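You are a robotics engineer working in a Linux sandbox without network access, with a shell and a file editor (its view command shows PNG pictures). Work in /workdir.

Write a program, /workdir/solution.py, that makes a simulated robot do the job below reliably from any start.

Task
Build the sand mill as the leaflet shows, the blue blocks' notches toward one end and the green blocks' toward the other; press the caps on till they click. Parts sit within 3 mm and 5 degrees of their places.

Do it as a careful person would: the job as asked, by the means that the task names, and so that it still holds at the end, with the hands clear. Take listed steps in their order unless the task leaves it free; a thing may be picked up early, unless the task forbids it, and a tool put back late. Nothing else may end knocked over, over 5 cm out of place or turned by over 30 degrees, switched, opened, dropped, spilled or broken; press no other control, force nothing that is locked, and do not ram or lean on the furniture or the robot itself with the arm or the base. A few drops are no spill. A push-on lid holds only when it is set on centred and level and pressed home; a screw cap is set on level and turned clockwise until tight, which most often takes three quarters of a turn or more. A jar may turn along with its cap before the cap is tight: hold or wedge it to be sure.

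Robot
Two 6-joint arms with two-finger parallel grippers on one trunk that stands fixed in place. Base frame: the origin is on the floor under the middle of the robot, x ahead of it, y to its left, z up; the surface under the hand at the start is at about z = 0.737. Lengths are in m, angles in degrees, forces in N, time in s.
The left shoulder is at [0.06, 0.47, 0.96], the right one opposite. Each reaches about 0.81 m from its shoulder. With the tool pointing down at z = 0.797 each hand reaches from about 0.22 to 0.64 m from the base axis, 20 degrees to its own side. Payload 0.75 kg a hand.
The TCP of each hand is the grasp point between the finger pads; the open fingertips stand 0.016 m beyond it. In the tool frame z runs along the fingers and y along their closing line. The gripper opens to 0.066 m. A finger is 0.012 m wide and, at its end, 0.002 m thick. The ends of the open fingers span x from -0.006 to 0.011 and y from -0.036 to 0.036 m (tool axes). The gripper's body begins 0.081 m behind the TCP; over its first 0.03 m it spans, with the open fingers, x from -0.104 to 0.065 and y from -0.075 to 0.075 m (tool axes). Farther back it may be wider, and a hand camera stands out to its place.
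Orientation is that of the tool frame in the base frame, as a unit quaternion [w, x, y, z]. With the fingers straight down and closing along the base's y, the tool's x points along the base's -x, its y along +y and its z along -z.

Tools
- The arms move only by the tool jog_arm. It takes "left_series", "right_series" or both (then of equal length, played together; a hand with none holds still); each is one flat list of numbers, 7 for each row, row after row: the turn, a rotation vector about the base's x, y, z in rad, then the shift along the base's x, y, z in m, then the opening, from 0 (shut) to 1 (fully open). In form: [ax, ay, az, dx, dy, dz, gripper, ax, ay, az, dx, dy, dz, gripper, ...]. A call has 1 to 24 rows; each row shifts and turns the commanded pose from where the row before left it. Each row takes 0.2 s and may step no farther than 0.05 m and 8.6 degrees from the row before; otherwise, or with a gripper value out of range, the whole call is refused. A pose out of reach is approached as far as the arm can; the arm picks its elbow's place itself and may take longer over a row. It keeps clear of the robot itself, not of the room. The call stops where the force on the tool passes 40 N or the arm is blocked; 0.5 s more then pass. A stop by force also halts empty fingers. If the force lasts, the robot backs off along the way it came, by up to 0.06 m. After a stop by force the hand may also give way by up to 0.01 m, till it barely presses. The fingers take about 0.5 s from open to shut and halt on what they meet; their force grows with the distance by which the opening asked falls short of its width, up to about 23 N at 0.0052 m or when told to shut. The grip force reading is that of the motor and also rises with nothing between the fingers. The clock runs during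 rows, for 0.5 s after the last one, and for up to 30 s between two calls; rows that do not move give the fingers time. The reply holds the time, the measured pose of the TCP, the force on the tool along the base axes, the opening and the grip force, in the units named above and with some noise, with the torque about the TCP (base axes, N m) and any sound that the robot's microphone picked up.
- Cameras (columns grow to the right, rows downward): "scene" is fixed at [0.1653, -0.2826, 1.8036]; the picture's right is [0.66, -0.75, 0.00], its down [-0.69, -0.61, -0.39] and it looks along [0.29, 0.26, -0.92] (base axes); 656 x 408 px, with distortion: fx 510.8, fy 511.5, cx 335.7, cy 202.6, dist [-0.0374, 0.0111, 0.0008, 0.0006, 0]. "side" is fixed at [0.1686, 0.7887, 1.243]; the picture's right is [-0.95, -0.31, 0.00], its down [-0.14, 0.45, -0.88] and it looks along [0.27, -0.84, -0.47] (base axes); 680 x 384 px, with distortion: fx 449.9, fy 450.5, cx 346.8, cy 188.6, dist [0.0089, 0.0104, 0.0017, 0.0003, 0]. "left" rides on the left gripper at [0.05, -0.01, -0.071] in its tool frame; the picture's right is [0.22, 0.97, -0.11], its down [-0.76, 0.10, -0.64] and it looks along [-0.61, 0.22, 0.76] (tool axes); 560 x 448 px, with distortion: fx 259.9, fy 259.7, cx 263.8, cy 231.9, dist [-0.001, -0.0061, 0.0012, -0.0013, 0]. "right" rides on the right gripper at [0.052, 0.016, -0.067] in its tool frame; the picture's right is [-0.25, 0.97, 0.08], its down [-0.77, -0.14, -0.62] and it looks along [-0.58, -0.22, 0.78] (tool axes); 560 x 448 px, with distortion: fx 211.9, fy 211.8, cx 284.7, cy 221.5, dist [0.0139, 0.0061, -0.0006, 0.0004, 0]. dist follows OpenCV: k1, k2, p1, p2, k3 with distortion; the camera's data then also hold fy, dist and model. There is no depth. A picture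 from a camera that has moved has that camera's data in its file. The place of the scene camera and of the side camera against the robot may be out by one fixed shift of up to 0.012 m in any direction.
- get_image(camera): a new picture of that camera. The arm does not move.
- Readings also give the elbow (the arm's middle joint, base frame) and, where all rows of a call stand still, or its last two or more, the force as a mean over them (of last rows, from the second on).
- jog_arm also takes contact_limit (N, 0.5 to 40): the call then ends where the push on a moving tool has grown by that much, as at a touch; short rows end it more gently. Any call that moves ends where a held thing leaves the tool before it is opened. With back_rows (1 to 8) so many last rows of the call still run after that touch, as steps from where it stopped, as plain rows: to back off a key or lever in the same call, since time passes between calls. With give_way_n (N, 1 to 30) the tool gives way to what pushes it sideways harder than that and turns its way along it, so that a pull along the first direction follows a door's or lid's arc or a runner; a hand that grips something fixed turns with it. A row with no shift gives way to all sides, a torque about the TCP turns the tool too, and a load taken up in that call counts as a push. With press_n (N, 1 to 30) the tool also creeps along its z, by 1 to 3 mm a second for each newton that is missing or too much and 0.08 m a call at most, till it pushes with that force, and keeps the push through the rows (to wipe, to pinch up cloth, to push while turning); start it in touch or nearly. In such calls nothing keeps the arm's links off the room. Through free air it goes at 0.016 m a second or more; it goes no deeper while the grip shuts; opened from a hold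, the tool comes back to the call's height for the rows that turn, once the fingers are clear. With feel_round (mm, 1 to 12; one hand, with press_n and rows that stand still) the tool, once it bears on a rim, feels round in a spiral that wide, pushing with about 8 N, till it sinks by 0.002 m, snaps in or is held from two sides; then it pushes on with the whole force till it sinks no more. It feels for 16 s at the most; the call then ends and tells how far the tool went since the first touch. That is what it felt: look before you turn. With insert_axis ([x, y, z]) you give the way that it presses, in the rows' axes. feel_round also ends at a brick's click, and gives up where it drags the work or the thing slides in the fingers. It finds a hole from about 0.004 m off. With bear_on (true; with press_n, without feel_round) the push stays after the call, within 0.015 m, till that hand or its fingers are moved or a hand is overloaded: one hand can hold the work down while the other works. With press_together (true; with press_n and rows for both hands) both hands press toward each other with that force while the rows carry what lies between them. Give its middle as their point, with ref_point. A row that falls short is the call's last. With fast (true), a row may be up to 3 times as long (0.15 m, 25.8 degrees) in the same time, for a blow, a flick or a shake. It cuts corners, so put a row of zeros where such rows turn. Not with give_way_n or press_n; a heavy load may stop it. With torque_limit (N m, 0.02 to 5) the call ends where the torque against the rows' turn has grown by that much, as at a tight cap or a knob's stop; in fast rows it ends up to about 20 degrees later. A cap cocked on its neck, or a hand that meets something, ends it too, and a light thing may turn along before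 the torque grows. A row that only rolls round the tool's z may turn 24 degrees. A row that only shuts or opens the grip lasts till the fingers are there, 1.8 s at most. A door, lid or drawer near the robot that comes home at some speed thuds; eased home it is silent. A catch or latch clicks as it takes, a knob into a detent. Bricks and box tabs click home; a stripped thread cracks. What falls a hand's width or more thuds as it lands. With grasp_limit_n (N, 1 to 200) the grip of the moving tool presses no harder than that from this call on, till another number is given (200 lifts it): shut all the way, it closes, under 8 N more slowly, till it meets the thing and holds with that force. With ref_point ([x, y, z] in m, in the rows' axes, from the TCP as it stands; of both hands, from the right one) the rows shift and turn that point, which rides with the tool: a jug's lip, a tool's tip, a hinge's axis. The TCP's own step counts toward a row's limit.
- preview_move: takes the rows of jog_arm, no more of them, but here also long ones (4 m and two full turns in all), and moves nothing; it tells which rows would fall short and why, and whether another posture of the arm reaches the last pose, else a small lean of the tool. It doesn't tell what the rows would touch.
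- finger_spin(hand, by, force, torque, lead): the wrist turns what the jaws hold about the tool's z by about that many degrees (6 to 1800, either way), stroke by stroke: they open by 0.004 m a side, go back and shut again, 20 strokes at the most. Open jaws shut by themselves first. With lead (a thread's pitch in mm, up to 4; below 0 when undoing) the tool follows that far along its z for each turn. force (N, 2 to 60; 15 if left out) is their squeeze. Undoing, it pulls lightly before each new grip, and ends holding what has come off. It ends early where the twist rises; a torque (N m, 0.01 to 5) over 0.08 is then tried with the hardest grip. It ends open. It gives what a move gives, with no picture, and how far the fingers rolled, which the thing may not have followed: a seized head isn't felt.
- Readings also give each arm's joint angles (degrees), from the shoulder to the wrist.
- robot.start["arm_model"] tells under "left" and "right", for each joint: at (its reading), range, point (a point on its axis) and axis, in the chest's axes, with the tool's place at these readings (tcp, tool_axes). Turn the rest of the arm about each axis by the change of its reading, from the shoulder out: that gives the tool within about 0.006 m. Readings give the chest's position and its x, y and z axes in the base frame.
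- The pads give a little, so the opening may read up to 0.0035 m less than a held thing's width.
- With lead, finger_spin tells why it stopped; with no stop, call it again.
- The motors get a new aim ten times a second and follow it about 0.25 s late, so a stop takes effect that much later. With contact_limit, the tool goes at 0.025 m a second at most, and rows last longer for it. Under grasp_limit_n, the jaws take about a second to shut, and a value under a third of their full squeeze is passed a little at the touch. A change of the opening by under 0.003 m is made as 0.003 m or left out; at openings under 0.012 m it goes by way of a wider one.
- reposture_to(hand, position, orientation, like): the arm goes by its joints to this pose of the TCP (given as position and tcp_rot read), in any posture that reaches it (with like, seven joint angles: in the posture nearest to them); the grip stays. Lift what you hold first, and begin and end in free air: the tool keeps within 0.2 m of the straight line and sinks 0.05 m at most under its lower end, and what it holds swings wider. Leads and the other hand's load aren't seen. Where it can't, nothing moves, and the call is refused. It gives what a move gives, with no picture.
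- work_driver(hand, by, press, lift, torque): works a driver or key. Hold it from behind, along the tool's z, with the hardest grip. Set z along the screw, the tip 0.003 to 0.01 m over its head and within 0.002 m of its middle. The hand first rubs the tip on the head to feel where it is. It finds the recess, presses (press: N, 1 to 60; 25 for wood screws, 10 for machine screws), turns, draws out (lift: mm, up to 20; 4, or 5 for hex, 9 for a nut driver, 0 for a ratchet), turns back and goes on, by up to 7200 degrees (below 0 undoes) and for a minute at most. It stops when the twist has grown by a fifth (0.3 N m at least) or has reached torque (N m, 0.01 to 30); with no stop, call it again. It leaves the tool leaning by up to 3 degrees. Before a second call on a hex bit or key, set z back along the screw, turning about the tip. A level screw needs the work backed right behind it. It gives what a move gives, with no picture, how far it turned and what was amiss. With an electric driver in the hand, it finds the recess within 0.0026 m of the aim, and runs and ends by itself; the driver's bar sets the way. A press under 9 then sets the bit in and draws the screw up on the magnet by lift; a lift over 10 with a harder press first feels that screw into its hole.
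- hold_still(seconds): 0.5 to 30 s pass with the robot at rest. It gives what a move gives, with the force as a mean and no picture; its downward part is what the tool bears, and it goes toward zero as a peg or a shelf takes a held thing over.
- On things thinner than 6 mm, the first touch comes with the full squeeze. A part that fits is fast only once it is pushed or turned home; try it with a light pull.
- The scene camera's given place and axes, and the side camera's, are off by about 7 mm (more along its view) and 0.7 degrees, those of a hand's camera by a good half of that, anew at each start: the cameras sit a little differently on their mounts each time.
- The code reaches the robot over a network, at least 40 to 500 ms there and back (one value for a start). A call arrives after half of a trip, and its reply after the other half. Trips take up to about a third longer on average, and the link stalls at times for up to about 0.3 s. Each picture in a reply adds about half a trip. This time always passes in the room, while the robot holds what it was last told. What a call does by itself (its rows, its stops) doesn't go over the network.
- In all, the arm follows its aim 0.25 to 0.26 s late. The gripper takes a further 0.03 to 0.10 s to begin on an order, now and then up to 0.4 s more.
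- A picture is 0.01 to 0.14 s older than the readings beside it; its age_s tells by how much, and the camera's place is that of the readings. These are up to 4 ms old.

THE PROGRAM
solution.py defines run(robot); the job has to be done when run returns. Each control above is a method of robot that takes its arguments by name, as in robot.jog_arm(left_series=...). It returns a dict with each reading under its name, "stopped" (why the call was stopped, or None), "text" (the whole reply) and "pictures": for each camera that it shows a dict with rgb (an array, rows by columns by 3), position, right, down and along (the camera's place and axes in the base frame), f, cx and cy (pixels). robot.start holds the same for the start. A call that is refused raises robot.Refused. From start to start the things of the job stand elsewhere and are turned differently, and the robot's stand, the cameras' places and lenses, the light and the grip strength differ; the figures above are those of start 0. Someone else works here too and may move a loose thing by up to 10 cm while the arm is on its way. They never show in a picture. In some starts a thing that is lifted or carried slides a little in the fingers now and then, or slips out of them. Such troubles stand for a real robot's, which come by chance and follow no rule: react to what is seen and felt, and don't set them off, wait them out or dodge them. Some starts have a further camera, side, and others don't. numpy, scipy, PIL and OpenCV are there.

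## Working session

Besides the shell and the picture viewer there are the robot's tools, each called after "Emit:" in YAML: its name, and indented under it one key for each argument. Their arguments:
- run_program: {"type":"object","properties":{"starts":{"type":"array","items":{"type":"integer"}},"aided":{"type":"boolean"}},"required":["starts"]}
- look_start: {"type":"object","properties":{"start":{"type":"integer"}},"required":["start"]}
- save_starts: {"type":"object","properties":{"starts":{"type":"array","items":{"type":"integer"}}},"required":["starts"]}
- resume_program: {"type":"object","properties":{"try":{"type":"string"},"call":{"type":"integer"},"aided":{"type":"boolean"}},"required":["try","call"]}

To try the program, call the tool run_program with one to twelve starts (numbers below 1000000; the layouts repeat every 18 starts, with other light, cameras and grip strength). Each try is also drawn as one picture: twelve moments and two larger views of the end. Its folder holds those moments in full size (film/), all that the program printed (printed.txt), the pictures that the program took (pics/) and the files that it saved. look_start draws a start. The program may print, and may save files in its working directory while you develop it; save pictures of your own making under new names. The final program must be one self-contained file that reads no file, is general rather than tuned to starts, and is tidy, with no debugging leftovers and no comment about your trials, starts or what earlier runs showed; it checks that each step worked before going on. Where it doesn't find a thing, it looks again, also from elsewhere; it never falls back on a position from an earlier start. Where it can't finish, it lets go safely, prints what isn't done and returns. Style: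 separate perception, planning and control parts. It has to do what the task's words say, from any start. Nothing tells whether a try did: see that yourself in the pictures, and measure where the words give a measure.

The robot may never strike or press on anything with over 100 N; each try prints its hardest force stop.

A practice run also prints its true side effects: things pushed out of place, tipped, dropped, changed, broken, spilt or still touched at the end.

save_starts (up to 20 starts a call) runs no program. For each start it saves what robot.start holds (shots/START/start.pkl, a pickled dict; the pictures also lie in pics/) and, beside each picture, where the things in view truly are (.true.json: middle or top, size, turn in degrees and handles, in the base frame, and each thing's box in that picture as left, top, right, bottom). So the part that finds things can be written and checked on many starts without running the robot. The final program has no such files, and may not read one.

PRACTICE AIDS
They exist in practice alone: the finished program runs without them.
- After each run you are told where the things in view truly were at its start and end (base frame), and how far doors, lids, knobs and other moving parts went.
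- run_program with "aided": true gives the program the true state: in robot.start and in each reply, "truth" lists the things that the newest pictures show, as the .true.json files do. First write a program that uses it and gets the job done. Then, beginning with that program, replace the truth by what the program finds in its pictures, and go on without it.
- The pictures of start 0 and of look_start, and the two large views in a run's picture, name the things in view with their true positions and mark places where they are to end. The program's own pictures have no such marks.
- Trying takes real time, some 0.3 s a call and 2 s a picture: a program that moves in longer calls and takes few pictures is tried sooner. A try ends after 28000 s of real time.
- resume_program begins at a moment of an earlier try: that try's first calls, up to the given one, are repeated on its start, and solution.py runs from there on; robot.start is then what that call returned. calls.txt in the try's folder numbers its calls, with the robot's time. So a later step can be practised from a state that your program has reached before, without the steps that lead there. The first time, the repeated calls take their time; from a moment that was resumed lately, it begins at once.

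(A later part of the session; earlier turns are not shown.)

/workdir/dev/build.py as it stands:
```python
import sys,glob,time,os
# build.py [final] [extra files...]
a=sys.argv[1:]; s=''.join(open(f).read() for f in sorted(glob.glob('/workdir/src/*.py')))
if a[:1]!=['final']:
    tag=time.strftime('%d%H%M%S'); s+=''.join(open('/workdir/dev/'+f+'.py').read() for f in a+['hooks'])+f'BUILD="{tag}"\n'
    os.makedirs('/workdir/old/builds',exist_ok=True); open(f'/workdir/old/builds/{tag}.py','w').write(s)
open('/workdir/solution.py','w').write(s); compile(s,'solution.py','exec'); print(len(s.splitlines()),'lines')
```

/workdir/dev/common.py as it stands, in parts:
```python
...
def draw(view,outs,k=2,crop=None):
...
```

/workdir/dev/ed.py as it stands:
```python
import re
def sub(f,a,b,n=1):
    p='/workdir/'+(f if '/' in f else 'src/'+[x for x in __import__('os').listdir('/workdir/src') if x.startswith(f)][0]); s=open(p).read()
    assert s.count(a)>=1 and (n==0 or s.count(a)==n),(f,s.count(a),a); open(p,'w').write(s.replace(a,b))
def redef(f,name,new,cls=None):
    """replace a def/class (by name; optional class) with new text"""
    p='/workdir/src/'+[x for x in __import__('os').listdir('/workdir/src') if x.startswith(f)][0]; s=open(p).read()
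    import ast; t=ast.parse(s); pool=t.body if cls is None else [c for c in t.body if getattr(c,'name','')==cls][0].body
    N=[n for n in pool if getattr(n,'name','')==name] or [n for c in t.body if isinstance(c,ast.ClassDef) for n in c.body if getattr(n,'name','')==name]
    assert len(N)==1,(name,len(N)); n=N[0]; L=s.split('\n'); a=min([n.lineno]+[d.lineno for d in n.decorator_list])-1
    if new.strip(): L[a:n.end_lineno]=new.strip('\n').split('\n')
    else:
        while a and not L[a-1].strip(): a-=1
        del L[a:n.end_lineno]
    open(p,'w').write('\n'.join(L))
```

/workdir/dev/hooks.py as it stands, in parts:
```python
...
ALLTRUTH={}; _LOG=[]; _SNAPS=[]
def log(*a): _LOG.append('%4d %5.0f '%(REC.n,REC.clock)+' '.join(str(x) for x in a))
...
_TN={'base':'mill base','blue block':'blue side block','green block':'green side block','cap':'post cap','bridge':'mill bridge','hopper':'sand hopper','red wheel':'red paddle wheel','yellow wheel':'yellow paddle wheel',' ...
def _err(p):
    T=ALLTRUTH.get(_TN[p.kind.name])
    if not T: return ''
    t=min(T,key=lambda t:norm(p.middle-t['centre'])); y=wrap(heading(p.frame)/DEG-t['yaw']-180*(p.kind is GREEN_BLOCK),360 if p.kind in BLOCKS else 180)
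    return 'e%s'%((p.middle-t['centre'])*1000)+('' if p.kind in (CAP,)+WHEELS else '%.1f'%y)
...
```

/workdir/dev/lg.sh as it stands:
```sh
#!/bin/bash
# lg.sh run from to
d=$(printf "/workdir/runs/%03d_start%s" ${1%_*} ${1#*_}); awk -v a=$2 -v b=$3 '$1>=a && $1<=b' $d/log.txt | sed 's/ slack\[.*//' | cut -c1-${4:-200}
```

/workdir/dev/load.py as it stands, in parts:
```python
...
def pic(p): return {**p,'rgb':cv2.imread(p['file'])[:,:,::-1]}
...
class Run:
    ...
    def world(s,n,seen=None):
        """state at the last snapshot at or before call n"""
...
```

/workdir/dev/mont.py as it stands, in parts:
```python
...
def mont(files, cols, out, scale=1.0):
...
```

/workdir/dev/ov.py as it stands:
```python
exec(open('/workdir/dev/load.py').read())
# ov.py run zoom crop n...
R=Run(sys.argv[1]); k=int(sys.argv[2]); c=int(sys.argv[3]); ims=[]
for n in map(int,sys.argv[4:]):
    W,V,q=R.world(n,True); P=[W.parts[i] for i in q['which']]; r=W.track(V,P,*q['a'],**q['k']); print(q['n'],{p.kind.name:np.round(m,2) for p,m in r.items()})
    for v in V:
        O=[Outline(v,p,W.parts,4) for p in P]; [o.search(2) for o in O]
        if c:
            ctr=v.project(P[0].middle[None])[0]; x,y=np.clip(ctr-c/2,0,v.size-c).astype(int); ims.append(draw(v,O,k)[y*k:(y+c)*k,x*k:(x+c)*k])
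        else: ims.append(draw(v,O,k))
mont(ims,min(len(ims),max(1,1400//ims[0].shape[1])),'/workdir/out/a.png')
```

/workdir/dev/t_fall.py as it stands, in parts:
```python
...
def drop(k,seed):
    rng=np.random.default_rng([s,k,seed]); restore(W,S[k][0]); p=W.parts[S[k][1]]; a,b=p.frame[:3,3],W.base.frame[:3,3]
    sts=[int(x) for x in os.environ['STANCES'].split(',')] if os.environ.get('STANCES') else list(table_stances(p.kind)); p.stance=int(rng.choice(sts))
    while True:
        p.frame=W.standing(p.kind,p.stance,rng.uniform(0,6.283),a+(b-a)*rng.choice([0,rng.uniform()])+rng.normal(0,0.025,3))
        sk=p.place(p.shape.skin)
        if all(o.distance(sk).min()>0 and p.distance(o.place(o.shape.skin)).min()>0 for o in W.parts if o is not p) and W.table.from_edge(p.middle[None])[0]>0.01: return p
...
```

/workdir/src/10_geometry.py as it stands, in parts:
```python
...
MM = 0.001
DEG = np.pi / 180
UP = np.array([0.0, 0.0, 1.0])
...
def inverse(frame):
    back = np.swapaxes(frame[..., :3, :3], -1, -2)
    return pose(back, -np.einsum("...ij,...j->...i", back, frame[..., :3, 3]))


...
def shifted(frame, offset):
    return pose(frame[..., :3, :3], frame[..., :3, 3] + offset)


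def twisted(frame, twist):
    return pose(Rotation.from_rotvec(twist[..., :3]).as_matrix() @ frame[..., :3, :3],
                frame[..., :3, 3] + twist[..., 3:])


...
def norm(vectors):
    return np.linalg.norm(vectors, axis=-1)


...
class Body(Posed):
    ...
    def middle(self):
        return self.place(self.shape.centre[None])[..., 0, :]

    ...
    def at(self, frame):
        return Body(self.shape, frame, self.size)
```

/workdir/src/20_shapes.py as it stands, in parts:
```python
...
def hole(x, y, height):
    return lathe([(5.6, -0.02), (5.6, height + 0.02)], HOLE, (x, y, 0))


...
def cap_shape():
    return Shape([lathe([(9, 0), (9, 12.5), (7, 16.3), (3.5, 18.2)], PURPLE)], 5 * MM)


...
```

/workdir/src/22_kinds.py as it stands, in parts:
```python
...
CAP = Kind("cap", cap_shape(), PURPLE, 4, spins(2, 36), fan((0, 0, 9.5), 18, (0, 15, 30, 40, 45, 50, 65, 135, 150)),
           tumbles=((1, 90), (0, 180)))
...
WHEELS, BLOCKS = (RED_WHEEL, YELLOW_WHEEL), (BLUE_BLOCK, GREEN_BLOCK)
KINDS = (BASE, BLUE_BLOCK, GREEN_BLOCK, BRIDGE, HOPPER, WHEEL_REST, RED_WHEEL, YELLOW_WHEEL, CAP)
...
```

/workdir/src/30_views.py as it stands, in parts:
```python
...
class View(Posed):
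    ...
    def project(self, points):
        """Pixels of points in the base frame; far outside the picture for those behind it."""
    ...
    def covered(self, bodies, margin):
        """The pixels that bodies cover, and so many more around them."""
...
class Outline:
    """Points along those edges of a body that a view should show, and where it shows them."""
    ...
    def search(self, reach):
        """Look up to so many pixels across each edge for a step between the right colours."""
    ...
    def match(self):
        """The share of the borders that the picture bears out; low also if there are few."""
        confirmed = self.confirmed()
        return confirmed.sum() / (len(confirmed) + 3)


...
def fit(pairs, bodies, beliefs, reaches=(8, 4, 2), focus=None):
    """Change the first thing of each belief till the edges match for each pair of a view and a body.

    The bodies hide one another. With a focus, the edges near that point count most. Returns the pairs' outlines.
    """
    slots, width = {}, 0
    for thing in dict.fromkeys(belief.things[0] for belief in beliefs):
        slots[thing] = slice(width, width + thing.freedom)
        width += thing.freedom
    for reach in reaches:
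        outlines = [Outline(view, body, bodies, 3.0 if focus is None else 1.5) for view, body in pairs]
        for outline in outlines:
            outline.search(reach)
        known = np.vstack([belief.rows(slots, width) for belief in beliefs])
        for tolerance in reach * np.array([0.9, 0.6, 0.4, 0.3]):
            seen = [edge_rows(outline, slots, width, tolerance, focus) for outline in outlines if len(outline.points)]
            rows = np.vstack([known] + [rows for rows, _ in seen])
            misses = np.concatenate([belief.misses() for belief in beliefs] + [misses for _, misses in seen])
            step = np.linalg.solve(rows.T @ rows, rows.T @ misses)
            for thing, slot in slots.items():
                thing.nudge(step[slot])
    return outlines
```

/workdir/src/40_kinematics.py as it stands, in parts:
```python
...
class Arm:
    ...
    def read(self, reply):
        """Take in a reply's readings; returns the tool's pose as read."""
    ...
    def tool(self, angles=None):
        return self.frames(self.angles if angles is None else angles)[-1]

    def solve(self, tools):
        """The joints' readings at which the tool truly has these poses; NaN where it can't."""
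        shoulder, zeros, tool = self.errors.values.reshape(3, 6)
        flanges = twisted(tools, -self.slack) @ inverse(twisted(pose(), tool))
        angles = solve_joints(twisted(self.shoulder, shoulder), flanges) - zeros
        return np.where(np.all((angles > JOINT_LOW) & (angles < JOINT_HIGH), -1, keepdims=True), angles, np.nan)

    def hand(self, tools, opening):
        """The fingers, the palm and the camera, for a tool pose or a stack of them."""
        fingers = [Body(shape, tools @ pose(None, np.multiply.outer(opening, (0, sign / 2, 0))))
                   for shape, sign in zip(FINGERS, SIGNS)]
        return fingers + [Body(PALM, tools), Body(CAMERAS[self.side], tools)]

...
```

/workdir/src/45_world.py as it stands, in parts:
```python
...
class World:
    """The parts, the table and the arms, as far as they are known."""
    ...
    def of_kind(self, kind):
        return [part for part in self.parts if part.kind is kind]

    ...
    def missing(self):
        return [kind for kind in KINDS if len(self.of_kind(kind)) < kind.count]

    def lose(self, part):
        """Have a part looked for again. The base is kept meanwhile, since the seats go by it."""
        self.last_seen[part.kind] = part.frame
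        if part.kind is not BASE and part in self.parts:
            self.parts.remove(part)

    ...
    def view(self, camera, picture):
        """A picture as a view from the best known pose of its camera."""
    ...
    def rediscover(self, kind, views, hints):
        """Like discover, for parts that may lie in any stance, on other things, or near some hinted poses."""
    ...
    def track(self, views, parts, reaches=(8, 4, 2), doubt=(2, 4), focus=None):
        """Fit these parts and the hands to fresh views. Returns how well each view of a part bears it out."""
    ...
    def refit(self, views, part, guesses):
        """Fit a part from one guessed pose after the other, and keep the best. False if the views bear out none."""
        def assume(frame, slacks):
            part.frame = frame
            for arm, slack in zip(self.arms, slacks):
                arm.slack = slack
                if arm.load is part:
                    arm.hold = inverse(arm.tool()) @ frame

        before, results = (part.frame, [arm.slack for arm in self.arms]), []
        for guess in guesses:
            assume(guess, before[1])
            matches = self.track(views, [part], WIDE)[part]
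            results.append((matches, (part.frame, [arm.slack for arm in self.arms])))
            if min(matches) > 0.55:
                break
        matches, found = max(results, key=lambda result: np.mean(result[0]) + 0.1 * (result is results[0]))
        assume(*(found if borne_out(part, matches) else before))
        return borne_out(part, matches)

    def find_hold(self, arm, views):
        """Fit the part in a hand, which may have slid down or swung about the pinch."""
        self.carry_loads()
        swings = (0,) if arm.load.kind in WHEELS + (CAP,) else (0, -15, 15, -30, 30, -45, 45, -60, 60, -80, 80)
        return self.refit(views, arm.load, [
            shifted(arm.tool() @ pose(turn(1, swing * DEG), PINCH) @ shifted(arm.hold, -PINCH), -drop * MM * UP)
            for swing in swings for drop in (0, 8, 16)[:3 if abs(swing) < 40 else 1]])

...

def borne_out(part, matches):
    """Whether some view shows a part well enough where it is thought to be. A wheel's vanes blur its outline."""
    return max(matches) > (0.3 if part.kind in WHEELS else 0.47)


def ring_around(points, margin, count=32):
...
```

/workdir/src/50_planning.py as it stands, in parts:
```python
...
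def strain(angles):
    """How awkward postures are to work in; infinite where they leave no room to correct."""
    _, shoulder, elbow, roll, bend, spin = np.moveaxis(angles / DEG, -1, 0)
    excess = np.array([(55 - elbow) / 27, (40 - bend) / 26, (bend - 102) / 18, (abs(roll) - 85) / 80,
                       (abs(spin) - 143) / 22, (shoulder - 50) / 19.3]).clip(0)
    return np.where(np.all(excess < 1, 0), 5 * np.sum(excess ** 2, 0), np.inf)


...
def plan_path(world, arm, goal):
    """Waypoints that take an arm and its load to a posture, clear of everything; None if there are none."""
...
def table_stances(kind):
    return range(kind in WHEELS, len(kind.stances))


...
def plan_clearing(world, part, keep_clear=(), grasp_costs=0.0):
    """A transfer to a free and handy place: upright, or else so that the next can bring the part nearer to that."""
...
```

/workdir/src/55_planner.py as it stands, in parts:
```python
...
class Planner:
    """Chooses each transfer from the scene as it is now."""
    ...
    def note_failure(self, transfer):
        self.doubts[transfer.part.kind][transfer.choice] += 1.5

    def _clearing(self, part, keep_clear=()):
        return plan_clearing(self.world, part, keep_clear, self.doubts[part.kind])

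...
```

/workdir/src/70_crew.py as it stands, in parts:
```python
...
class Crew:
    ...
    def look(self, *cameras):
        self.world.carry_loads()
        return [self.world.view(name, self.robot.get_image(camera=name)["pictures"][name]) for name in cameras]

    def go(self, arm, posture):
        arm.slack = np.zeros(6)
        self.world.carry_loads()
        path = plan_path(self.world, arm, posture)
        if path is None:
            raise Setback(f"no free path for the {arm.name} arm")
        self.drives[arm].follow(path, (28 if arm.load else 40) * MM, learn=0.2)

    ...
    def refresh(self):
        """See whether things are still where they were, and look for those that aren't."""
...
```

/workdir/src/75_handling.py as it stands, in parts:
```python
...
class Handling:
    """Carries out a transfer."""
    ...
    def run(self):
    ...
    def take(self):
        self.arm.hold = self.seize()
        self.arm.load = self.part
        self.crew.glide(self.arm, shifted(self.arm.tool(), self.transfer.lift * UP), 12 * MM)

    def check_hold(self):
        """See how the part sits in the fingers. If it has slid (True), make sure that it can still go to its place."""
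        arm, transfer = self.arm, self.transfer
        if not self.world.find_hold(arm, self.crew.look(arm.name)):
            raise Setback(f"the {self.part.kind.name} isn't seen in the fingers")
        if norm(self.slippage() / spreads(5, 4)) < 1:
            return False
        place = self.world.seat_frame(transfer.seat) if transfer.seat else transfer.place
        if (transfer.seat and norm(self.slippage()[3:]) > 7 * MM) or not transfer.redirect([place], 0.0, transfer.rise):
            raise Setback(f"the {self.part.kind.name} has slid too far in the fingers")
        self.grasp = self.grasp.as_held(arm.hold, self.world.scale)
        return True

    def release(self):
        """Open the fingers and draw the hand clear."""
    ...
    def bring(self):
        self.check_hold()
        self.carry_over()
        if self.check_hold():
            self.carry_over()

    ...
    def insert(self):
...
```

```bash
cd /workdir && export OMP_NUM_THREADS=1 OPENBLAS_NUM_THREADS=1; dev/lg.sh 19_4 404 412 150; dev/lg.sh 19_110 471 482 150; cat > /tmp/v.py <<'E'
exec(open('/workdir/dev/load.py').read())
ims=[]
def crop(v,p,W,c=90,k=4):
    O=[Outline(v,p,W.parts,3)]; [o.search(2) for o in O]; print(len(O[0].points),round(O[0].match(),2))
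    ctr=v.project(p.middle[None])[0]; x,y=np.clip(ctr-c/2,0,v.size-c).astype(int); ims.append(draw(v,O,k)[y*k:(y+c)*k,x*k:(x+c)*k])
for r,n in (('19_4',410),('19_4',412),('19_110',483),('19_110',480)):
    R=Run(r); W,V,q=R.world(n,True); P=[W.parts[i] for i in q['which']]; W.track(V,P,*q['a'],**q['k']); crop(V[0],P[0],W)
R=Run('19_4'); q=[q for q in R.snaps if q.get('step')=='rediscover'][0]; W,_,_=R.world(q['n'],False); print(q['n'],[(a,b) for a,b,_,_ in q['old']])
p=W.parts[-1]; print(p.stance)
for name,n,f,_ in q['old'][-3:]:
    v=W.view(name,pic(R.log[n-1][2]['pictures'][name])); v.frame=f; v.robot=[]; crop(v,p,W,45,8)
mont(ims,4,'/workdir/out/a.png')
E
python3 /tmp/v.py
```

```text
 404 566 see ss bas 78 d[0.9 2.1 -0.9] e[3.4 5.5 -1.2]1.1
 404 566 TRANSFER cap left seat cost 8.8 from [477.6 328.5] to [429.8 -93.2] spot [0. 0. 9.5] tilt 49 lean 0
 404 566 seize
 410 579 see l cap 90 d[0. 0.5 -1.7] e[-2.8 5.8 -1.4]
 411 581 glide z762 miss [-0.3 0.2 -0.1 -0.8 -0.3 -0.3] F [-6.1 1.5 6. ]
 412 581 see l cap 46 d[-0. -0.5 1.4] e[-3.3 7.1 -1.4]
 412 581 !!SETBACK the cap isn't where it was
 412 581 back_out
 412 581 release
 471 701 see ss bas 38/55 d[0. -0.8 0.6] e[4.7 3.4 -0.9]-0.0
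 471 701 TRANSFER cap left seat cost 7.7 from [446.8 224.1] to [349.8 -68.7] spot [0. 0. 9.5] tilt 15 lean 0
 471 701 seize
 477 717 see l cap 88 d[-0.1 -0.7 1.1] e[3.1 4.2 -0.9]
 478 719 glide z765 miss [0.2 0.3 0.1 -0.3 1.2 -1.5] F [1.2 -2.4 3.4]
 479 719 see l cap 81 d[-0.3 1.4 -0.8] e[4.5 3.4 -0.8]
 480 720 settle 1 [0.1 0.1 0. 1.8 -0.1 0.3]
 481 722 grip 0.0 -> 16.1
 482 724 glide z800 miss [0.5 0.6 -0.1 -1.9 1.4 -3. ] F [5. -3. -4.2]
 482 724 insert
30 0.91
25 0.5
8 0.64
23 0.77
435 [('scene', 420), ('side', 421), ('left', 424), ('left', 429), ('left', 433)]
2
22 0.38
32 0.17
25 0.2
```

View /workdir/out/a.png

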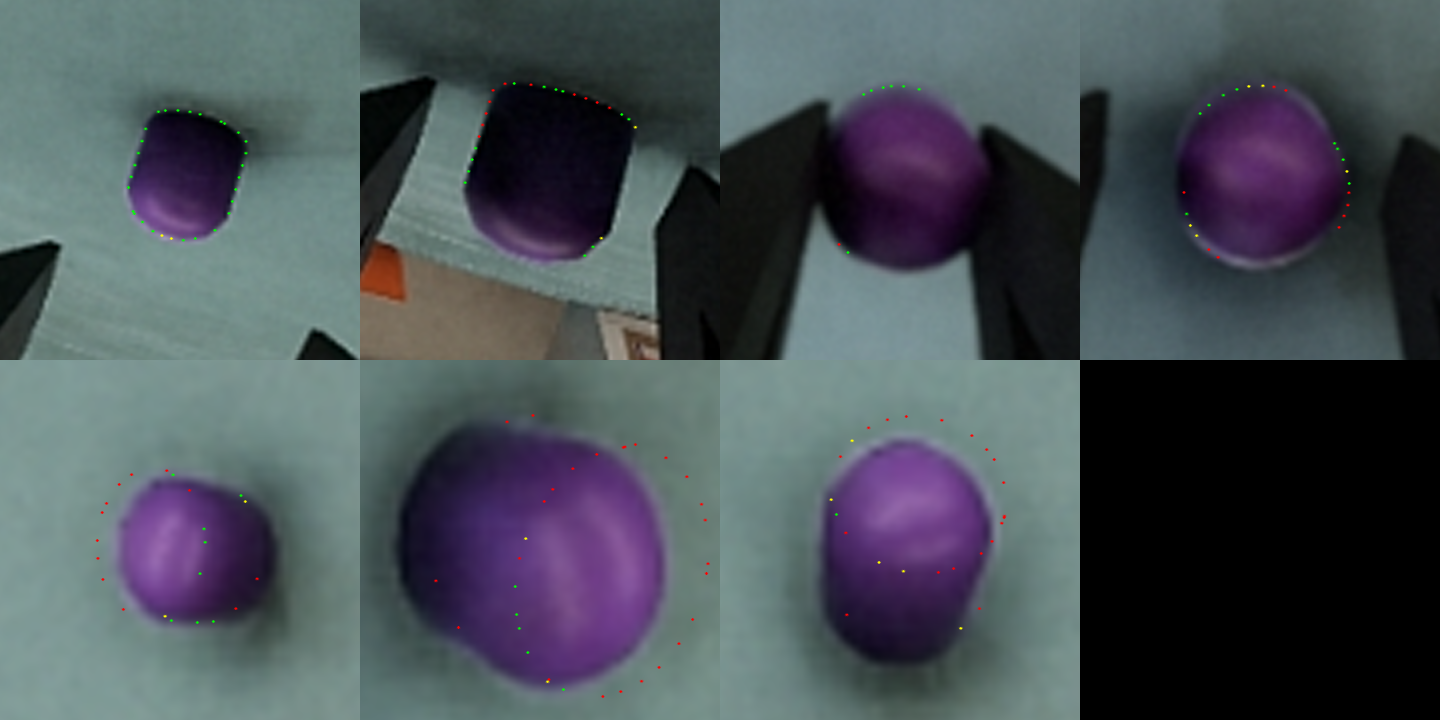

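```bash
cd /workdir && export OMP_NUM_THREADS=1 OPENBLAS_NUM_THREADS=1; cat > dev/t_red.py <<'E'
exec(open('/workdir/dev/load.py').read())
# replay each rediscover of some runs; list the candidates
_c=World.candidates
def cand(s,kind,*a,**k):
    F=_c(s,kind,*a,**k)
    print('  ',*['%s:%s(%s)'%(p.stance,'/'.join('%d'%(100*o.match()) for o in O),'%d°'%(np.arccos(p.frame[2,2].clip(-1,1))/DEG)) for p,O in F[:int(os.environ.get('K',7))]]); return F
World.candidates=cand
for r in sys.argv[1:]:
    R=Run(r)
    for q in [q for q in R.snaps if q.get('step')=='rediscover'][:int(os.environ.get('N',3))]:
        S=R.snaps; R.snaps=[q]; W,_,_=R.world(q['n'],False); R.snaps=S; V=[]
        if os.environ.get('KIND','') not in KINDS[q['kind']].name: continue
        for name,n,f,B in q['old']:
            v=W.view(name,pic(R.log[n-1][2]['pictures'][name])); v.frame=f; v.robot=[b.at(x) for b,x in zip(v.robot,B)]; V.append(v)
            if v.arm:
                m=max(i for i in range(n) if R.log[i][0]!='get_image'); v.clear=1-v.covered(v.arm.hand(f@inverse(v.arm.mount),R.log[m][2][name+'_grip_width'])[:2],5)
        print(r,q['n'],KINDS[q['kind']].name,end=''); W.rediscover(KINDS[q['kind']],V,q['hints'])
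E
python3 dev/t_red.py 19_4 19_110
```

```text
19_4 435 cap   2:83/86/84/82(179°) None:83/85/85/82(177°) 0:80/85/82/78(0°) None:76/85/84/78(0°) None:70/85/80/78(0°) 1:70/43/68/76(90°) 1:57/72/52/64(89°)
19_4 607 cap   2:77/86/82/78(179°) 0:72/85/82/78(0°) None:72/86/85/82(177°) None:71/85/85/80(177°) None:74/84/81/78(0°) 1:68/34/80/76(90°) 1:48/50/72/71(90°)
19_4 625 cap   2:82/86/82/78(179°) 0:88/84/82/78(0°) None:83/86/80/80(176°) None:80/84/76/80(175°) None:80/83/82/78(3°) 1:60/69/66/64(89°) 1:60/48/68/78(90°)
19_110 512 cap   2:87/86/86/0(179°) 0:88/87/85/25(0°) 0:85/87/85/0(0°) None:90/89/84/0(173°) None:90/87/84/0(176°) None:89/87/82/0(2°) None:88/87/83/40(2°)
19_110 691 cap   2:84/85/83/0(179°) 0:88/88/83/40(0°) 0:88/88/81/40(0°) None:87/85/82/40(175°) None:89/78/83/40(179°) None:88/82/81/50(178°) None:84/88/83/50(0°)
19_110 710 cap   0:89/86/83/57(0°) 2:88/89/82/0(179°) 0:88/88/82/50(0°) None:87/87/86/40(173°) None:88/89/85/40(174°) None:89/83/81/57(1°) None:89/82/81/57(1°)
```

```bash
cd /workdir && export OMP_NUM_THREADS=1 OPENBLAS_NUM_THREADS=1; dev/lg.sh 19_117 660 664 170;  dev/lg.sh 19_117 689 693 170; dev/lg.sh 19_117 719 723 150; grep -h " found " runs/01[4-9]*/log.txt | cut -c1-75 | head -40; grep -h "fell\|thud" runs/0*/log.txt | cut -c1-200 | head
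```

```text
 660 848 glide z799 miss [0.3 0. -0.3 -0.3 0.2 -0.6] F [1.9 -0.3 3. ]
 661 848 see r hop 85 d[0. 0.1 -0.1] e[6.2 0.1 -0.6]0.7
 661 848 settle 0 [0.4 -0. -0.2 -0.3 0.1 -0.8]
 662 850 grip 0.0 -> 54.0
 663 852 ## ['stopped in row 6 (right hand): the held thing left the tool; the commanded pose is now the measured one']
 663 852 !!SETBACK right arm: the part slipped out of the fingers
 663 852 back_out
 663 852 release
 689 896 glide z799 miss [0.2 0. -0. -0.1 0.6 -0.6] F [0.6 0.7 3. ]
 690 896 see r hop 80 d[0. 0. -0.1] e[6.6 0.2 -0.6]-0.1
 690 896 settle 0 [0.2 -0. 0. -0.1 0.5 -0.7]
 691 897 grip 0.0 -> 54.0
 692 900 ## ['stopped in row 6 (right hand): the held thing left the tool; the commanded pose is now the measured one']
 692 900 !!SETBACK right arm: the part slipped out of the fingers
 692 900 back_out
 692 900 release
 719 944 see r hop 81 d[0.1 -0.1 -0.1] e[6.6 0.1 -0.6]0.3
 719 944 settle 0 [0. -0.6 -0.1 -1.2 -0.8 -0.3]
 720 946 grip 0.0 -> 54.0
 721 948 glide z836 miss [0.1 -0. 0.4 -0.2 0.8 -0.3] F [1.1 1.1 -5. ]
 721 948 insert
 722 948 see r hop 43 d[-0.4 -0.6 0.2 1.5 -0.8 11.3] e[4.7 0.9 5.6]-0.2
 722 948 see r hop 83 d[-0.4 0.2 0.2 0. 0.5 9.8] e[6.5 0.2 -0.6]-0.1
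 722 948 !!SETBACK the hopper has slid too far in the fingers
 722 948 back_out
 722 948 set_aside
 722 948 put_down
 723 948 see r hop 82 d[-0.2 0. 0. 0.1 0.1 -0. ] e[6.5 0.3 -0.4]-0.1
 723 948 carry_over
 290 448 found True 0 [449.2 -414.7 759.1] e[-7.8 1.3 0.1]0.1 TRUE [([0.457
 393 817 found True 0 [555. 158.8 750.9] e[-1. 3.8 -2.1] TRUE [([0.34, 0.49
 215 330 found True 2 [399.7 111.7 753.4] e[-1.3 6.7 -0.6]0.3 TRUE [([0.426
 320 484 found True None seated [355.5 -10.2 796.7] e[-2.5 -1.2 -0.3] TRUE 
 727 1038 found True None  [359.1 -26.5 941. ] e[-0.9 -0.5 0. ]-0.1 TRUE [(
 769 1114 found True None  [358.5 -25.7 942.5] e[-2.5 -0.7 1.5]-0.4 TRUE [(
 811 1182 found True None  [358.4 -25. 940.3] e[-2.6 0. -0.7]-0.3 TRUE [([0
 854 1263 found True None  [358.2 -25. 941.5] e[-2.8 0. 0.5]-0.1 TRUE [([0.
 897 1332 found True None seated [358.3 -26.3 937.5] e[-2.7 -0.3 -3.5]-0.0 
 100 236 found True 0 [458.8 114.2 768.5] e[-4.2 3.2 -1.5]-0.2 TRUE [([0.27
 118 289 found True 0 [458.7 114.3 768.5] e[-4.3 3.3 -1.5]-0.2 TRUE [([0.27
 136 341 found True 0 [459. 114.1 768.5] e[-4. 3.1 -1.5]-0.2 TRUE [([0.27, 
 154 393 found True 0 [458.9 114. 768.5] e[-4.1 3. -1.5]-0.2 TRUE [([0.27, 
 172 446 found True 0 [458.9 114.3 768.5] e[-4.1 3.3 -1.5]-0.2 TRUE [([0.27
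 829 1291 found True 2 [274.2 15. 752.9] e[-3.8 3. -2.1] TRUE [([0.278, 0.0
 850 1346 found True 2 [455.3 127.1 753.8] e[-3.7 3.1 -1.2]0.1 TRUE [([0.40
 881 1425 found True None  [424.5 73. 762.7] e[-3.5 2. -2.3]-0.0 TRUE [([0.
 916 1509 found True 2 [389.5 279.7 753.7] e[-4.5 2.7 -1.3]0.7 TRUE [([0.39
 950 1576 found True 2 [376.6 289.4 753.8] e[-4.4 2.4 -1.2]-0.1 TRUE [([0.3
 985 1646 found True 2 [366.2 295.2 753.8] e[-3.8 3.2 -1.2]0.3 TRUE [([0.39
 996 1675 found True 2 [271.9 372.7 752.8] e[-4.1 1.7 -2.2] TRUE [([0.266, 
1023 1734 found True 2 [361.5 298.3 753.8] e[-4.5 3.3 -1.2]0.2 TRUE [([0.39
1103 1888 found True 2 [521.2 312.4 753.7] e[-3.8 3.4 -1.3]0.4 TRUE [([0.39
1119 1925 found True 2 [520.9 312.4 753.8] e[-4.1 3.4 -1.2]0.4 TRUE [([0.39
  91 196 found True 0 [253.3 16.8 771.6] e[4.3 1.8 -0.4]0.4 TRUE [([0.249, 
 515 758 found True None  [376.8 -110.3 902.3] e[4.8 1.7 0.3]0.7 TRUE [([0.
 564 838 found True None  [376.7 -109.9 902.8] e[4.7 2.1 0.8]0.8 TRUE [([0.
 590 893 found True None  [365.4 -113.9 901.2] e[38.4 -21.9 -0.8]1.0 TRUE [
 697 1031 found True None  [345.4 -120.4 901.4] e[24.4 -14.4 -0.6]-0.3 TRUE
 941 1281 found True None  [343.8 -120.6 934.2] e[5.8 1.4 0.2]0.7 TRUE [([0
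1138 1476 found True None  [343.8 -122.4 934.1] e[5.8 0.6 0.1]-1.0 TRUE [([
1156 1524 found True None  [342.7 -120.7 934.4] e[4.7 2.3 0.4]0.7 TRUE [([0
1233 1643 found True 0 [521.4 -305.4 764.2] e[6.4 3.6 -0.8]0.5 TRUE [([0.51
1373 1840 found True None  [544.8 -428.6 808.9] e[210.8 -301.6 -125.1]77.8 
 107 231 found True 0 [322.6 235.3 747.8] e[-0.4 -1.7 -0.2] TRUE [([0.351, 
 431 772 found True None seated [328.3 -4.3 903.2] e[-1.7 -1.3 -0.8]-0.3 TR
 659 1108 found True None  [331.9 -2. 941.9] e[-2.1 -1. -1.1]0.1 TRUE [([0.
 709 1214 found True None  [330.6 -1.6 942.2] e[-1.4 -0.6 -0.8]-0.1 TRUE [(
 751 1289 found True None seated [331.1 -2.8 939.6] e[-1.9 -1.8 -3.4]-0.7 T
 120 271 found True 0 [487.3 326.5 744.9] e[-6.7 3.5 -1.1] TRUE [([0.422, -
 284 435 ## ['heard: thud']
 320 502 ## ['heard: thud']
```

```bash
cd /workdir && export OMP_NUM_THREADS=1 OPENBLAS_NUM_THREADS=1; sed -n '/^def hopper_shape/,/^def cap/p' src/20_shapes.py; python3 dev/ov.py 19_117 1 0 719 722; python3 - <<'E'
exec(open('/workdir/dev/load.py').read())
R=Run('19_117')
for n in (662,663,691,692,720,721,724,725):
    o=R.log[n-1][2]; print(n,R.log[n-1][0],o.get('right_position'),o.get('right_grip_width'),o.get('right_finger_force'))
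E
```

```text
def hopper_shape():
    solids = [box((-14, 14), (-24, 24), (0, SPIGOT), ORANGE)]
    rims = [(x - 4 * inner, 27.5 - 3 * inner, z) for x, z in ((21, SPIGOT), (48, 56.3)) for inner in (0, 1)]
    for sign in SIGNS:
        solids += [Solid([(either * x, sign * y, z) for x, y, z in rims for either in SIGNS], ORANGE),
                   Solid([(sign * x, either * y, z) for x, y, z in rims for either in SIGNS], ORANGE)]
    return Shape(solids)


def cap_shape():
719 {'hopper': array([0.83])}
722 {'hopper': array([0.45])}
662 jog_arm [0.4506, -0.6755, 0.7998] 0.054 24.8
663 jog_arm [0.4519, -0.676, 0.8343] 0.0 19.9
691 jog_arm [0.4566, -0.6736, 0.7999] 0.054 25.3
692 jog_arm [0.4588, -0.6745, 0.8366] 0.0 18.7
720 jog_arm [0.4551, -0.6746, 0.7974] 0.054 25.5
721 jog_arm [0.456, -0.6743, 0.8326] 0.054 25.4
724 jog_arm [0.4426, -0.4976, 0.851] 0.054 25.2
725 reposture_to [0.4425, -0.4977, 0.8503] 0.054 24.9
```

View /workdir/out/a.png

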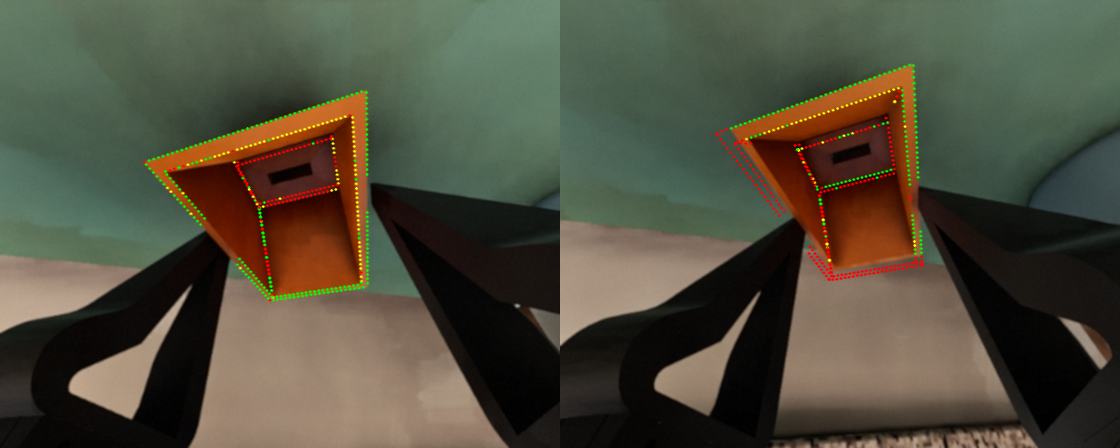

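```bash
cd /workdir && export OMP_NUM_THREADS=1 OPENBLAS_NUM_THREADS=1; cat > /tmp/e.py <<'E'
import sys; sys.path.insert(0,'dev')
from ed import *
redef('45','borne_out','''
def borne_out(part, matches):
    """Whether some view shows a part well enough where it is thought to be. Wheels and caps show few clear edges."""
    return max(matches) > (0.3 if part.kind in WHEELS + (CAP,) else 0.47)
''')
sub('30','''3.0 if focus is None else 1.5)''','''3.0 if focus is None and body.shape is not CAP.shape else 1.5)''')
sub('20','''PURPLE)], 5 * MM)''','''PURPLE), hole(0, 0, 10)], 5 * MM)''')
sub('75','''        if not self.world.find_hold(arm, self.crew.look(arm.name)):
''','''        if not self.world.find_hold(arm, self.crew.look(arm.name)) and self.part.kind is not CAP:    # fingers may hide a cap
''')
E
python3 /tmp/e.py; python3 dev/t_red.py 19_4 19_110
cat > dev/drop.py <<'E'


# ---- practice harness: drop parts on purpose, then find and right them ----
import json as _js
_CFG=_js.load(open('/workdir/dev/drop.json'))
def build(crew):
    W=crew.world; P=Planner(W); rng=np.random.default_rng(int(W.scale*1e5))
    for name,stance in _CFG:
        kind=[k for k in KINDS if k.name.startswith(name)][0]
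        try:
            crew.refresh(); part=W.of_kind(kind)[0]; log('=== DROP',name,stance)
            t=plan_clearing(W,part,[] if kind not in WHEELS else [part]); H=Handling(crew,t); H.take(); H.bring()
            if stance=='tip':
                for _ in range(30):
                    a=rng.uniform(0,6.3); tw=np.r_[np.cos(a),np.sin(a),0,0,0,0]*rng.uniform(25,55)*DEG
                    q=H.arm.solve(shifted(twisted(H.arm.tool(),tw),35*MM*UP))
                    if np.isfinite(strain(q)) and plan_path(W,H.arm,q): crew.go(H.arm,q); break
            H.release(); W.lose(part); crew.robot.hold_still(seconds=1)
        except Setback as s: continue
        for k in range(5):
            t=None
            try:
                crew.refresh()
                if kind in W.missing(): log('=== NOT FOUND'); break
                if part not in W.parts: part=W.of_kind(kind)[-1]
                if part.stance==table_stances(kind)[0]: log('=== UPRIGHT after',k,_err(part),[(x['tilt']) for x in ALLTRUTH[_TN[kind.name]]]); break
                t=P._clearing(part)
                if t is None: log('=== NO WAY',part.stance,part.middle*1000); break
                Handling(crew,t).run()
            except Setback:
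                if t: P.note_failure(t)
        else: log('=== GAVE UP')
E
echo '[["cap","tip"],["cap","tip"],["hop","tip"],["bri","tip"],["yel","tip"],["red","drop"],["blu","tip"],["gre","tip"]]' > dev/drop.json; python3 dev/build.py drop
```

```text
19_4 435 cap   2:72/80/81/87(179°) 0:80/92/90/88(0°) None:75/79/71/84(178°) None:78/92/89/88(0°) None:80/90/89/88(1°) 1:55/76/58/57(90°) 1:69/52/61/88(90°)
19_4 607 cap   2:68/73/83/85(179°) None:74/75/81/87(175°) 0:75/92/91/88(0°) None:70/73/78/86(176°) 1:76/55/77/88(90°) None:76/91/90/88(1°) 1:58/76/60/70(90°)
19_4 625 cap   2:80/85/88/82(179°) None:79/85/86/87(176°) None:80/83/86/82(177°) 0:88/92/91/88(0°) 1:66/76/51/78(90°) None:89/91/89/88(2°) 1:78/45/71/88(90°)
19_110 512 cap   2:87/88/91/0(179°) None:88/77/84/25(177°) 0:94/93/91/25(0°) 0:94/93/91/25(0°) None:94/93/91/40(2°) 2:87/26/87/0(179°) None:93/93/90/40(2°)
19_110 691 cap   2:82/88/87/50(179°) None:92/88/82/72(178°) None:91/85/81/72(178°) 0:90/94/90/70(0°) 0:94/89/91/57(0°) 2:89/26/85/0(179°) None:88/93/90/62(0°)
19_110 710 cap   2:90/88/82/50(179°) None:94/88/85/62(177°) None:93/86/88/72(178°) 0:94/93/91/57(0°) 0:93/93/90/57(0°) None:93/91/89/66(1°) None:93/91/89/66(1°)
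2562 lines
```

Emit:
run_program:
  starts: [109,110]
  aided: true

```text
start 109: the program ran to its end; ended at 228 s after 108 calls; force stops 0; side effects: none; picture: runs/020_start109/film.png
truly, at the start (base frame, m): mill base middle [0.486, -0.051, 0.835], turned -20.0 degrees; blue side block middle [0.27, 0.145, 0.77], turned -77.0 degrees; blue side block middle [0.463, 0.111, 0.77], turned -127.0 degrees; green side block middle [0.343, 0.162, 0.782], turned 119.0 degrees; green side block middle [0.597, 0.239, 0.782], turned 166.0 degrees; red paddle wheel middle [0.289, -0.307, 0.794], turned 88.0 degrees; yellow paddle wheel middle [0.286, -0.395, 0.794], turned 88.0 degrees; mill bridge middle [0.456, -0.336, 0.763], turned 135.0 degrees; sand hopper middle [0.386, -0.466, 0.772], turned 102.0 degrees; post cap middle [0.285, 0.002, 0.755], turned 178.0 degrees; post cap middle [0.398, 0.389, 0.755], turned 0.0 degrees; post cap middle [0.568, 0.139, 0.755], turned -127.0 degrees; post cap middle [0.313, 0.288, 0.755], turned 69.0 degrees; wheel rest middle [0.287, -0.349, 0.773], turned -92.0 degrees
truly, at the end (base frame, m): mill base middle [0.486, -0.051, 0.835], turned -20.0 degrees; blue side block middle [0.27, 0.145, 0.77], turned -77.0 degrees; blue side block middle [0.463, 0.111, 0.77], turned -127.0 degrees; green side block middle [0.343, 0.162, 0.782], turned 119.0 degrees; green side block middle [0.597, 0.239, 0.782], turned 166.0 degrees; red paddle wheel middle [0.289, -0.307, 0.794], turned 88.0 degrees; yellow paddle wheel middle [0.286, -0.395, 0.794], turned 88.0 degrees; mill bridge middle [0.456, -0.336, 0.763], turned 135.0 degrees; sand hopper middle [0.386, -0.466, 0.772], turned 102.0 degrees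; post cap middle [0.331, 0.37, 0.755], turned -88.0 degrees; post cap middle [0.398, 0.389, 0.755], turned 0.0 degrees; post cap middle [0.568, 0.139, 0.755], turned -127.0 degrees; post cap middle [0.313, 0.288, 0.755], turned 69.0 degrees; wheel rest middle [0.287, -0.349, 0.773], turned -92.0 degrees
truly, parts that move: sand pail handle turns from 93 (shut) to -93 (open) degrees: 93 at the start, 93 to 93 on the way, 93 at the end
 __init__
    self.arm, self.part, self.grasp = transfer.arm, transfer.part, transfer.grasp
                                      ^^^^^^^^^^^^
AttributeError: 'NoneType' object has no attribute 'arm'

cpu 51 pics 37 calls 108 setbacks 0

start 110: the program ran to its end; ended at 681 s after 397 calls; force stops 0; side effects: none; picture: runs/020_start110/film.png
truly, at the start (base frame, m): mill base middle [0.504, -0.17, 0.838], turned -11.0 degrees; blue side block middle [0.254, 0.028, 0.772], turned -88.0 degrees; blue side block middle [0.467, 0.001, 0.772], turned 173.0 degrees; green side block middle [0.548, 0.114, 0.785], turned -144.0 degrees; green side block middle [0.428, 0.146, 0.785], turned 3.0 degrees; red paddle wheel middle [0.329, -0.296, 0.797], turned 90.0 degrees; yellow paddle wheel middle [0.329, -0.386, 0.797], turned 90.0 degrees; mill bridge middle [0.519, -0.359, 0.765], turned -136.0 degrees; sand hopper middle [0.562, -0.5, 0.774], turned 132.0 degrees; post cap middle [0.462, 0.362, 0.757], turned -2.0 degrees; post cap middle [0.443, 0.221, 0.757], turned 24.0 degrees; post cap middle [0.306, 0.289, 0.757], turned 5.0 degrees; post cap middle [0.261, 0.131, 0.757], turned -125.0 degrees; wheel rest middle [0.329, -0.338, 0.775], turned -90.0 degrees
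truly, at the end (base frame, m): mill base middle [0.504, -0.17, 0.838], turned -11.0 degrees; blue side block middle [0.254, 0.028, 0.772], turned -88.0 degrees; blue side block middle [0.314, 0.156, 0.772], turned -49.0 degrees; green side block middle [0.548, 0.114, 0.785], turned -144.0 degrees; green side block middle [0.382, 0.167, 0.757], turned -40.0 degrees; red paddle wheel middle [0.443, -0.343, 0.786], turned -140.0 degrees; yellow paddle wheel middle [0.285, -0.181, 0.776], turned 180.0 degrees; mill bridge middle [0.417, -0.469, 0.765], turned -156.0 degrees; sand hopper middle [0.304, -0.51, 0.774], turned -123.0 degrees; post cap middle [0.574, 0.205, 0.757], turned 124.0 degrees; post cap middle [0.443, 0.221, 0.757], turned 24.0 degrees; post cap middle [0.319, 0.349, 0.757], turned -68.0 degrees; post cap middle [0.261, 0.131, 0.757], turned -125.0 degrees; wheel rest middle [0.329, -0.339, 0.775], turned -90.0 degrees
truly, parts that move: sand pail handle turns from 93 (shut) to -93 (open) degrees: 93 at the start, 93 to 93 on the way, 93 at the end
Not fitted: blue block, blue block, red wheel, green block, green block, yellow wheel, bridge, cap, cap, cap, cap, hopper
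cpu 106 pics 133 calls 397 setbacks 0
```

```bash
cd /workdir && cat > dev/dr.sh <<'E'
#!/bin/sh
for d in runs/$(printf %03d $1)_start*; do echo $d; python3 - $d <<'P'
import sys,re,ast
import numpy as np
for l in open(sys.argv[1]+'/log.txt'):
    w=l.split()
    if '===' in l or 'SETBACK' in l or 'Error' in l: print(w[0],*w[2:])
    elif w[2:3]==['found']:
        a,b=l.split('TRUE'); T=ast.literal_eval(b.strip()); m=re.search(r'\[([^]]*)\]',a)
        print(w[0],*a.split()[2:],'tilt',min(T,key=lambda t:np.linalg.norm(np.array(t[0])*1000-np.array(m[1].split(),float)))[2] if m else T)
    elif 'TRANSFER' in l: print(w[0],re.sub(r'from.*spot','',' '.join(w[3:])))
P
done
E
chmod +x dev/dr.sh; dev/dr.sh 20
```

```text
runs/020_start109
70 === DROP cap tip
70 cap left table cost 5.3  [0. 0. 9.5] tilt 0 lean 0
106 found True None [325.7 372.6 751.6] e[-5.3 2.6 -3.4] tilt 157
106 === NO WAY None [325.7 372.6 751.6]
108 === DROP cap tip
AttributeError: object has no attribute 'arm'
runs/020_start110
70 === DROP cap tip
70 cap left table cost 4.4  [0. 0. 9.5] tilt 0 lean 0
107 found True None [321.2 351.6 757.9] e[2.2 2.6 0.9] tilt 123
107 === NO WAY None [321.2 351.6 757.9]
109 === DROP cap tip
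109 cap left table cost 4.2  [0. 0. 9.5] tilt 0 lean 0
146 found True 2 [576.7 210.7 756. ] e[2.7 5.7 -1. ] tilt 0
146 === NO WAY 2 [576.7 210.7 756. ]
148 === DROP hop tip
148 hopper right table cost 1.8  [0. 0. 42.] tilt 0 lean 0
185 found True 0 [333.7 -312.8 773.9] e[-82.3 100.2 -0.1]2.9 tilt 90
185 === UPRIGHT after 0 e[-82.3 100.2 -0.1]2.9 [90]
187 === DROP bri tip
187 bridge right table cost 2.4  [0. 36. 22.] tilt 0 lean 0
224 found True 0 [425.5 -466.4 764.5] e[8.5 2.6 -0.5]0.0 tilt 0
224 === UPRIGHT after 0 e[8.5 2.6 -0.5]0.0 [0]
226 === DROP yel tip
226 yellow wheel right table cost 3.3  [0. 0. 21.] tilt 0 lean 0
262 found True 2 [269.1 -210.4 779.9] e[7.1 1.6 -0.1] tilt 70
262 yellow wheel right table cost 4.5  [0. 0. 21.] tilt 4 lean 0
281 === UPRIGHT after 1 e[6.5 1.4 -0.3] [71]
283 === DROP red drop
283 red wheel right table cost 3.5  [0. 0. 31.] tilt 0 lean 0
319 found True 1 [451.8 -340.9 784.9] e[8.8 2.1 -1.1] tilt 11
319 === UPRIGHT after 0 e[8.8 2.1 -1.1] [11]
321 === DROP blu tip
321 blue block left table cost 2.8  [0. 0. 36.] tilt 30 lean 0
360 found True 0 [318. 159. 771.9] e[3. 2. -0.1]0.4 tilt 0
360 === UPRIGHT after 0 e[3. 2. -0.1]0.4 [0, 0]
362 === DROP gre tip
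362 green block left table cost 1.5  [0. 0. 62.] tilt 0 lean 0
397 found True 2 [384.6 169.9 757. ] e[2.6 2.9 -0. ]0.2 tilt 90
397 === NO WAY 2 [384.6 169.9 757. ]
```

```bash
cd /workdir && export OMP_NUM_THREADS=1 OPENBLAS_NUM_THREADS=1; cat > dev/fv.py <<'E'
exec(open('/workdir/dev/load.py').read())
# fv.py crop zoom run:n ... : the views of the rediscover at call n, cropped round the true place
c,k=map(int,sys.argv[1:3]); ims=[]
for a in sys.argv[3:]:
    r,n=a.split(':'); R=Run(r); q=[q for q in R.snaps if q.get('step')=='rediscover' and q['n']<=int(n)][-1]; W,_,_=R.world(q['n']+2,True); p=W.parts[-1]
    for name,m,f,_ in q['old'][-3:]:
        v=W.view(name,pic(R.log[m-1][2]['pictures'][name])); v.frame=f; v.robot=[]
        ctr=v.project(p.middle[None])[0]; x,y=np.clip(ctr-c/2,0,v.size-c).astype(int); ims.append(draw(v,[],k)[y*k:(y+c)*k,x*k:(x+c)*k])
mont(ims,3,'/workdir/out/a.png')
E
python3 dev/fv.py 44 7 20_109:106 20_110:107 20_110:146
```

```text
(no output)
```

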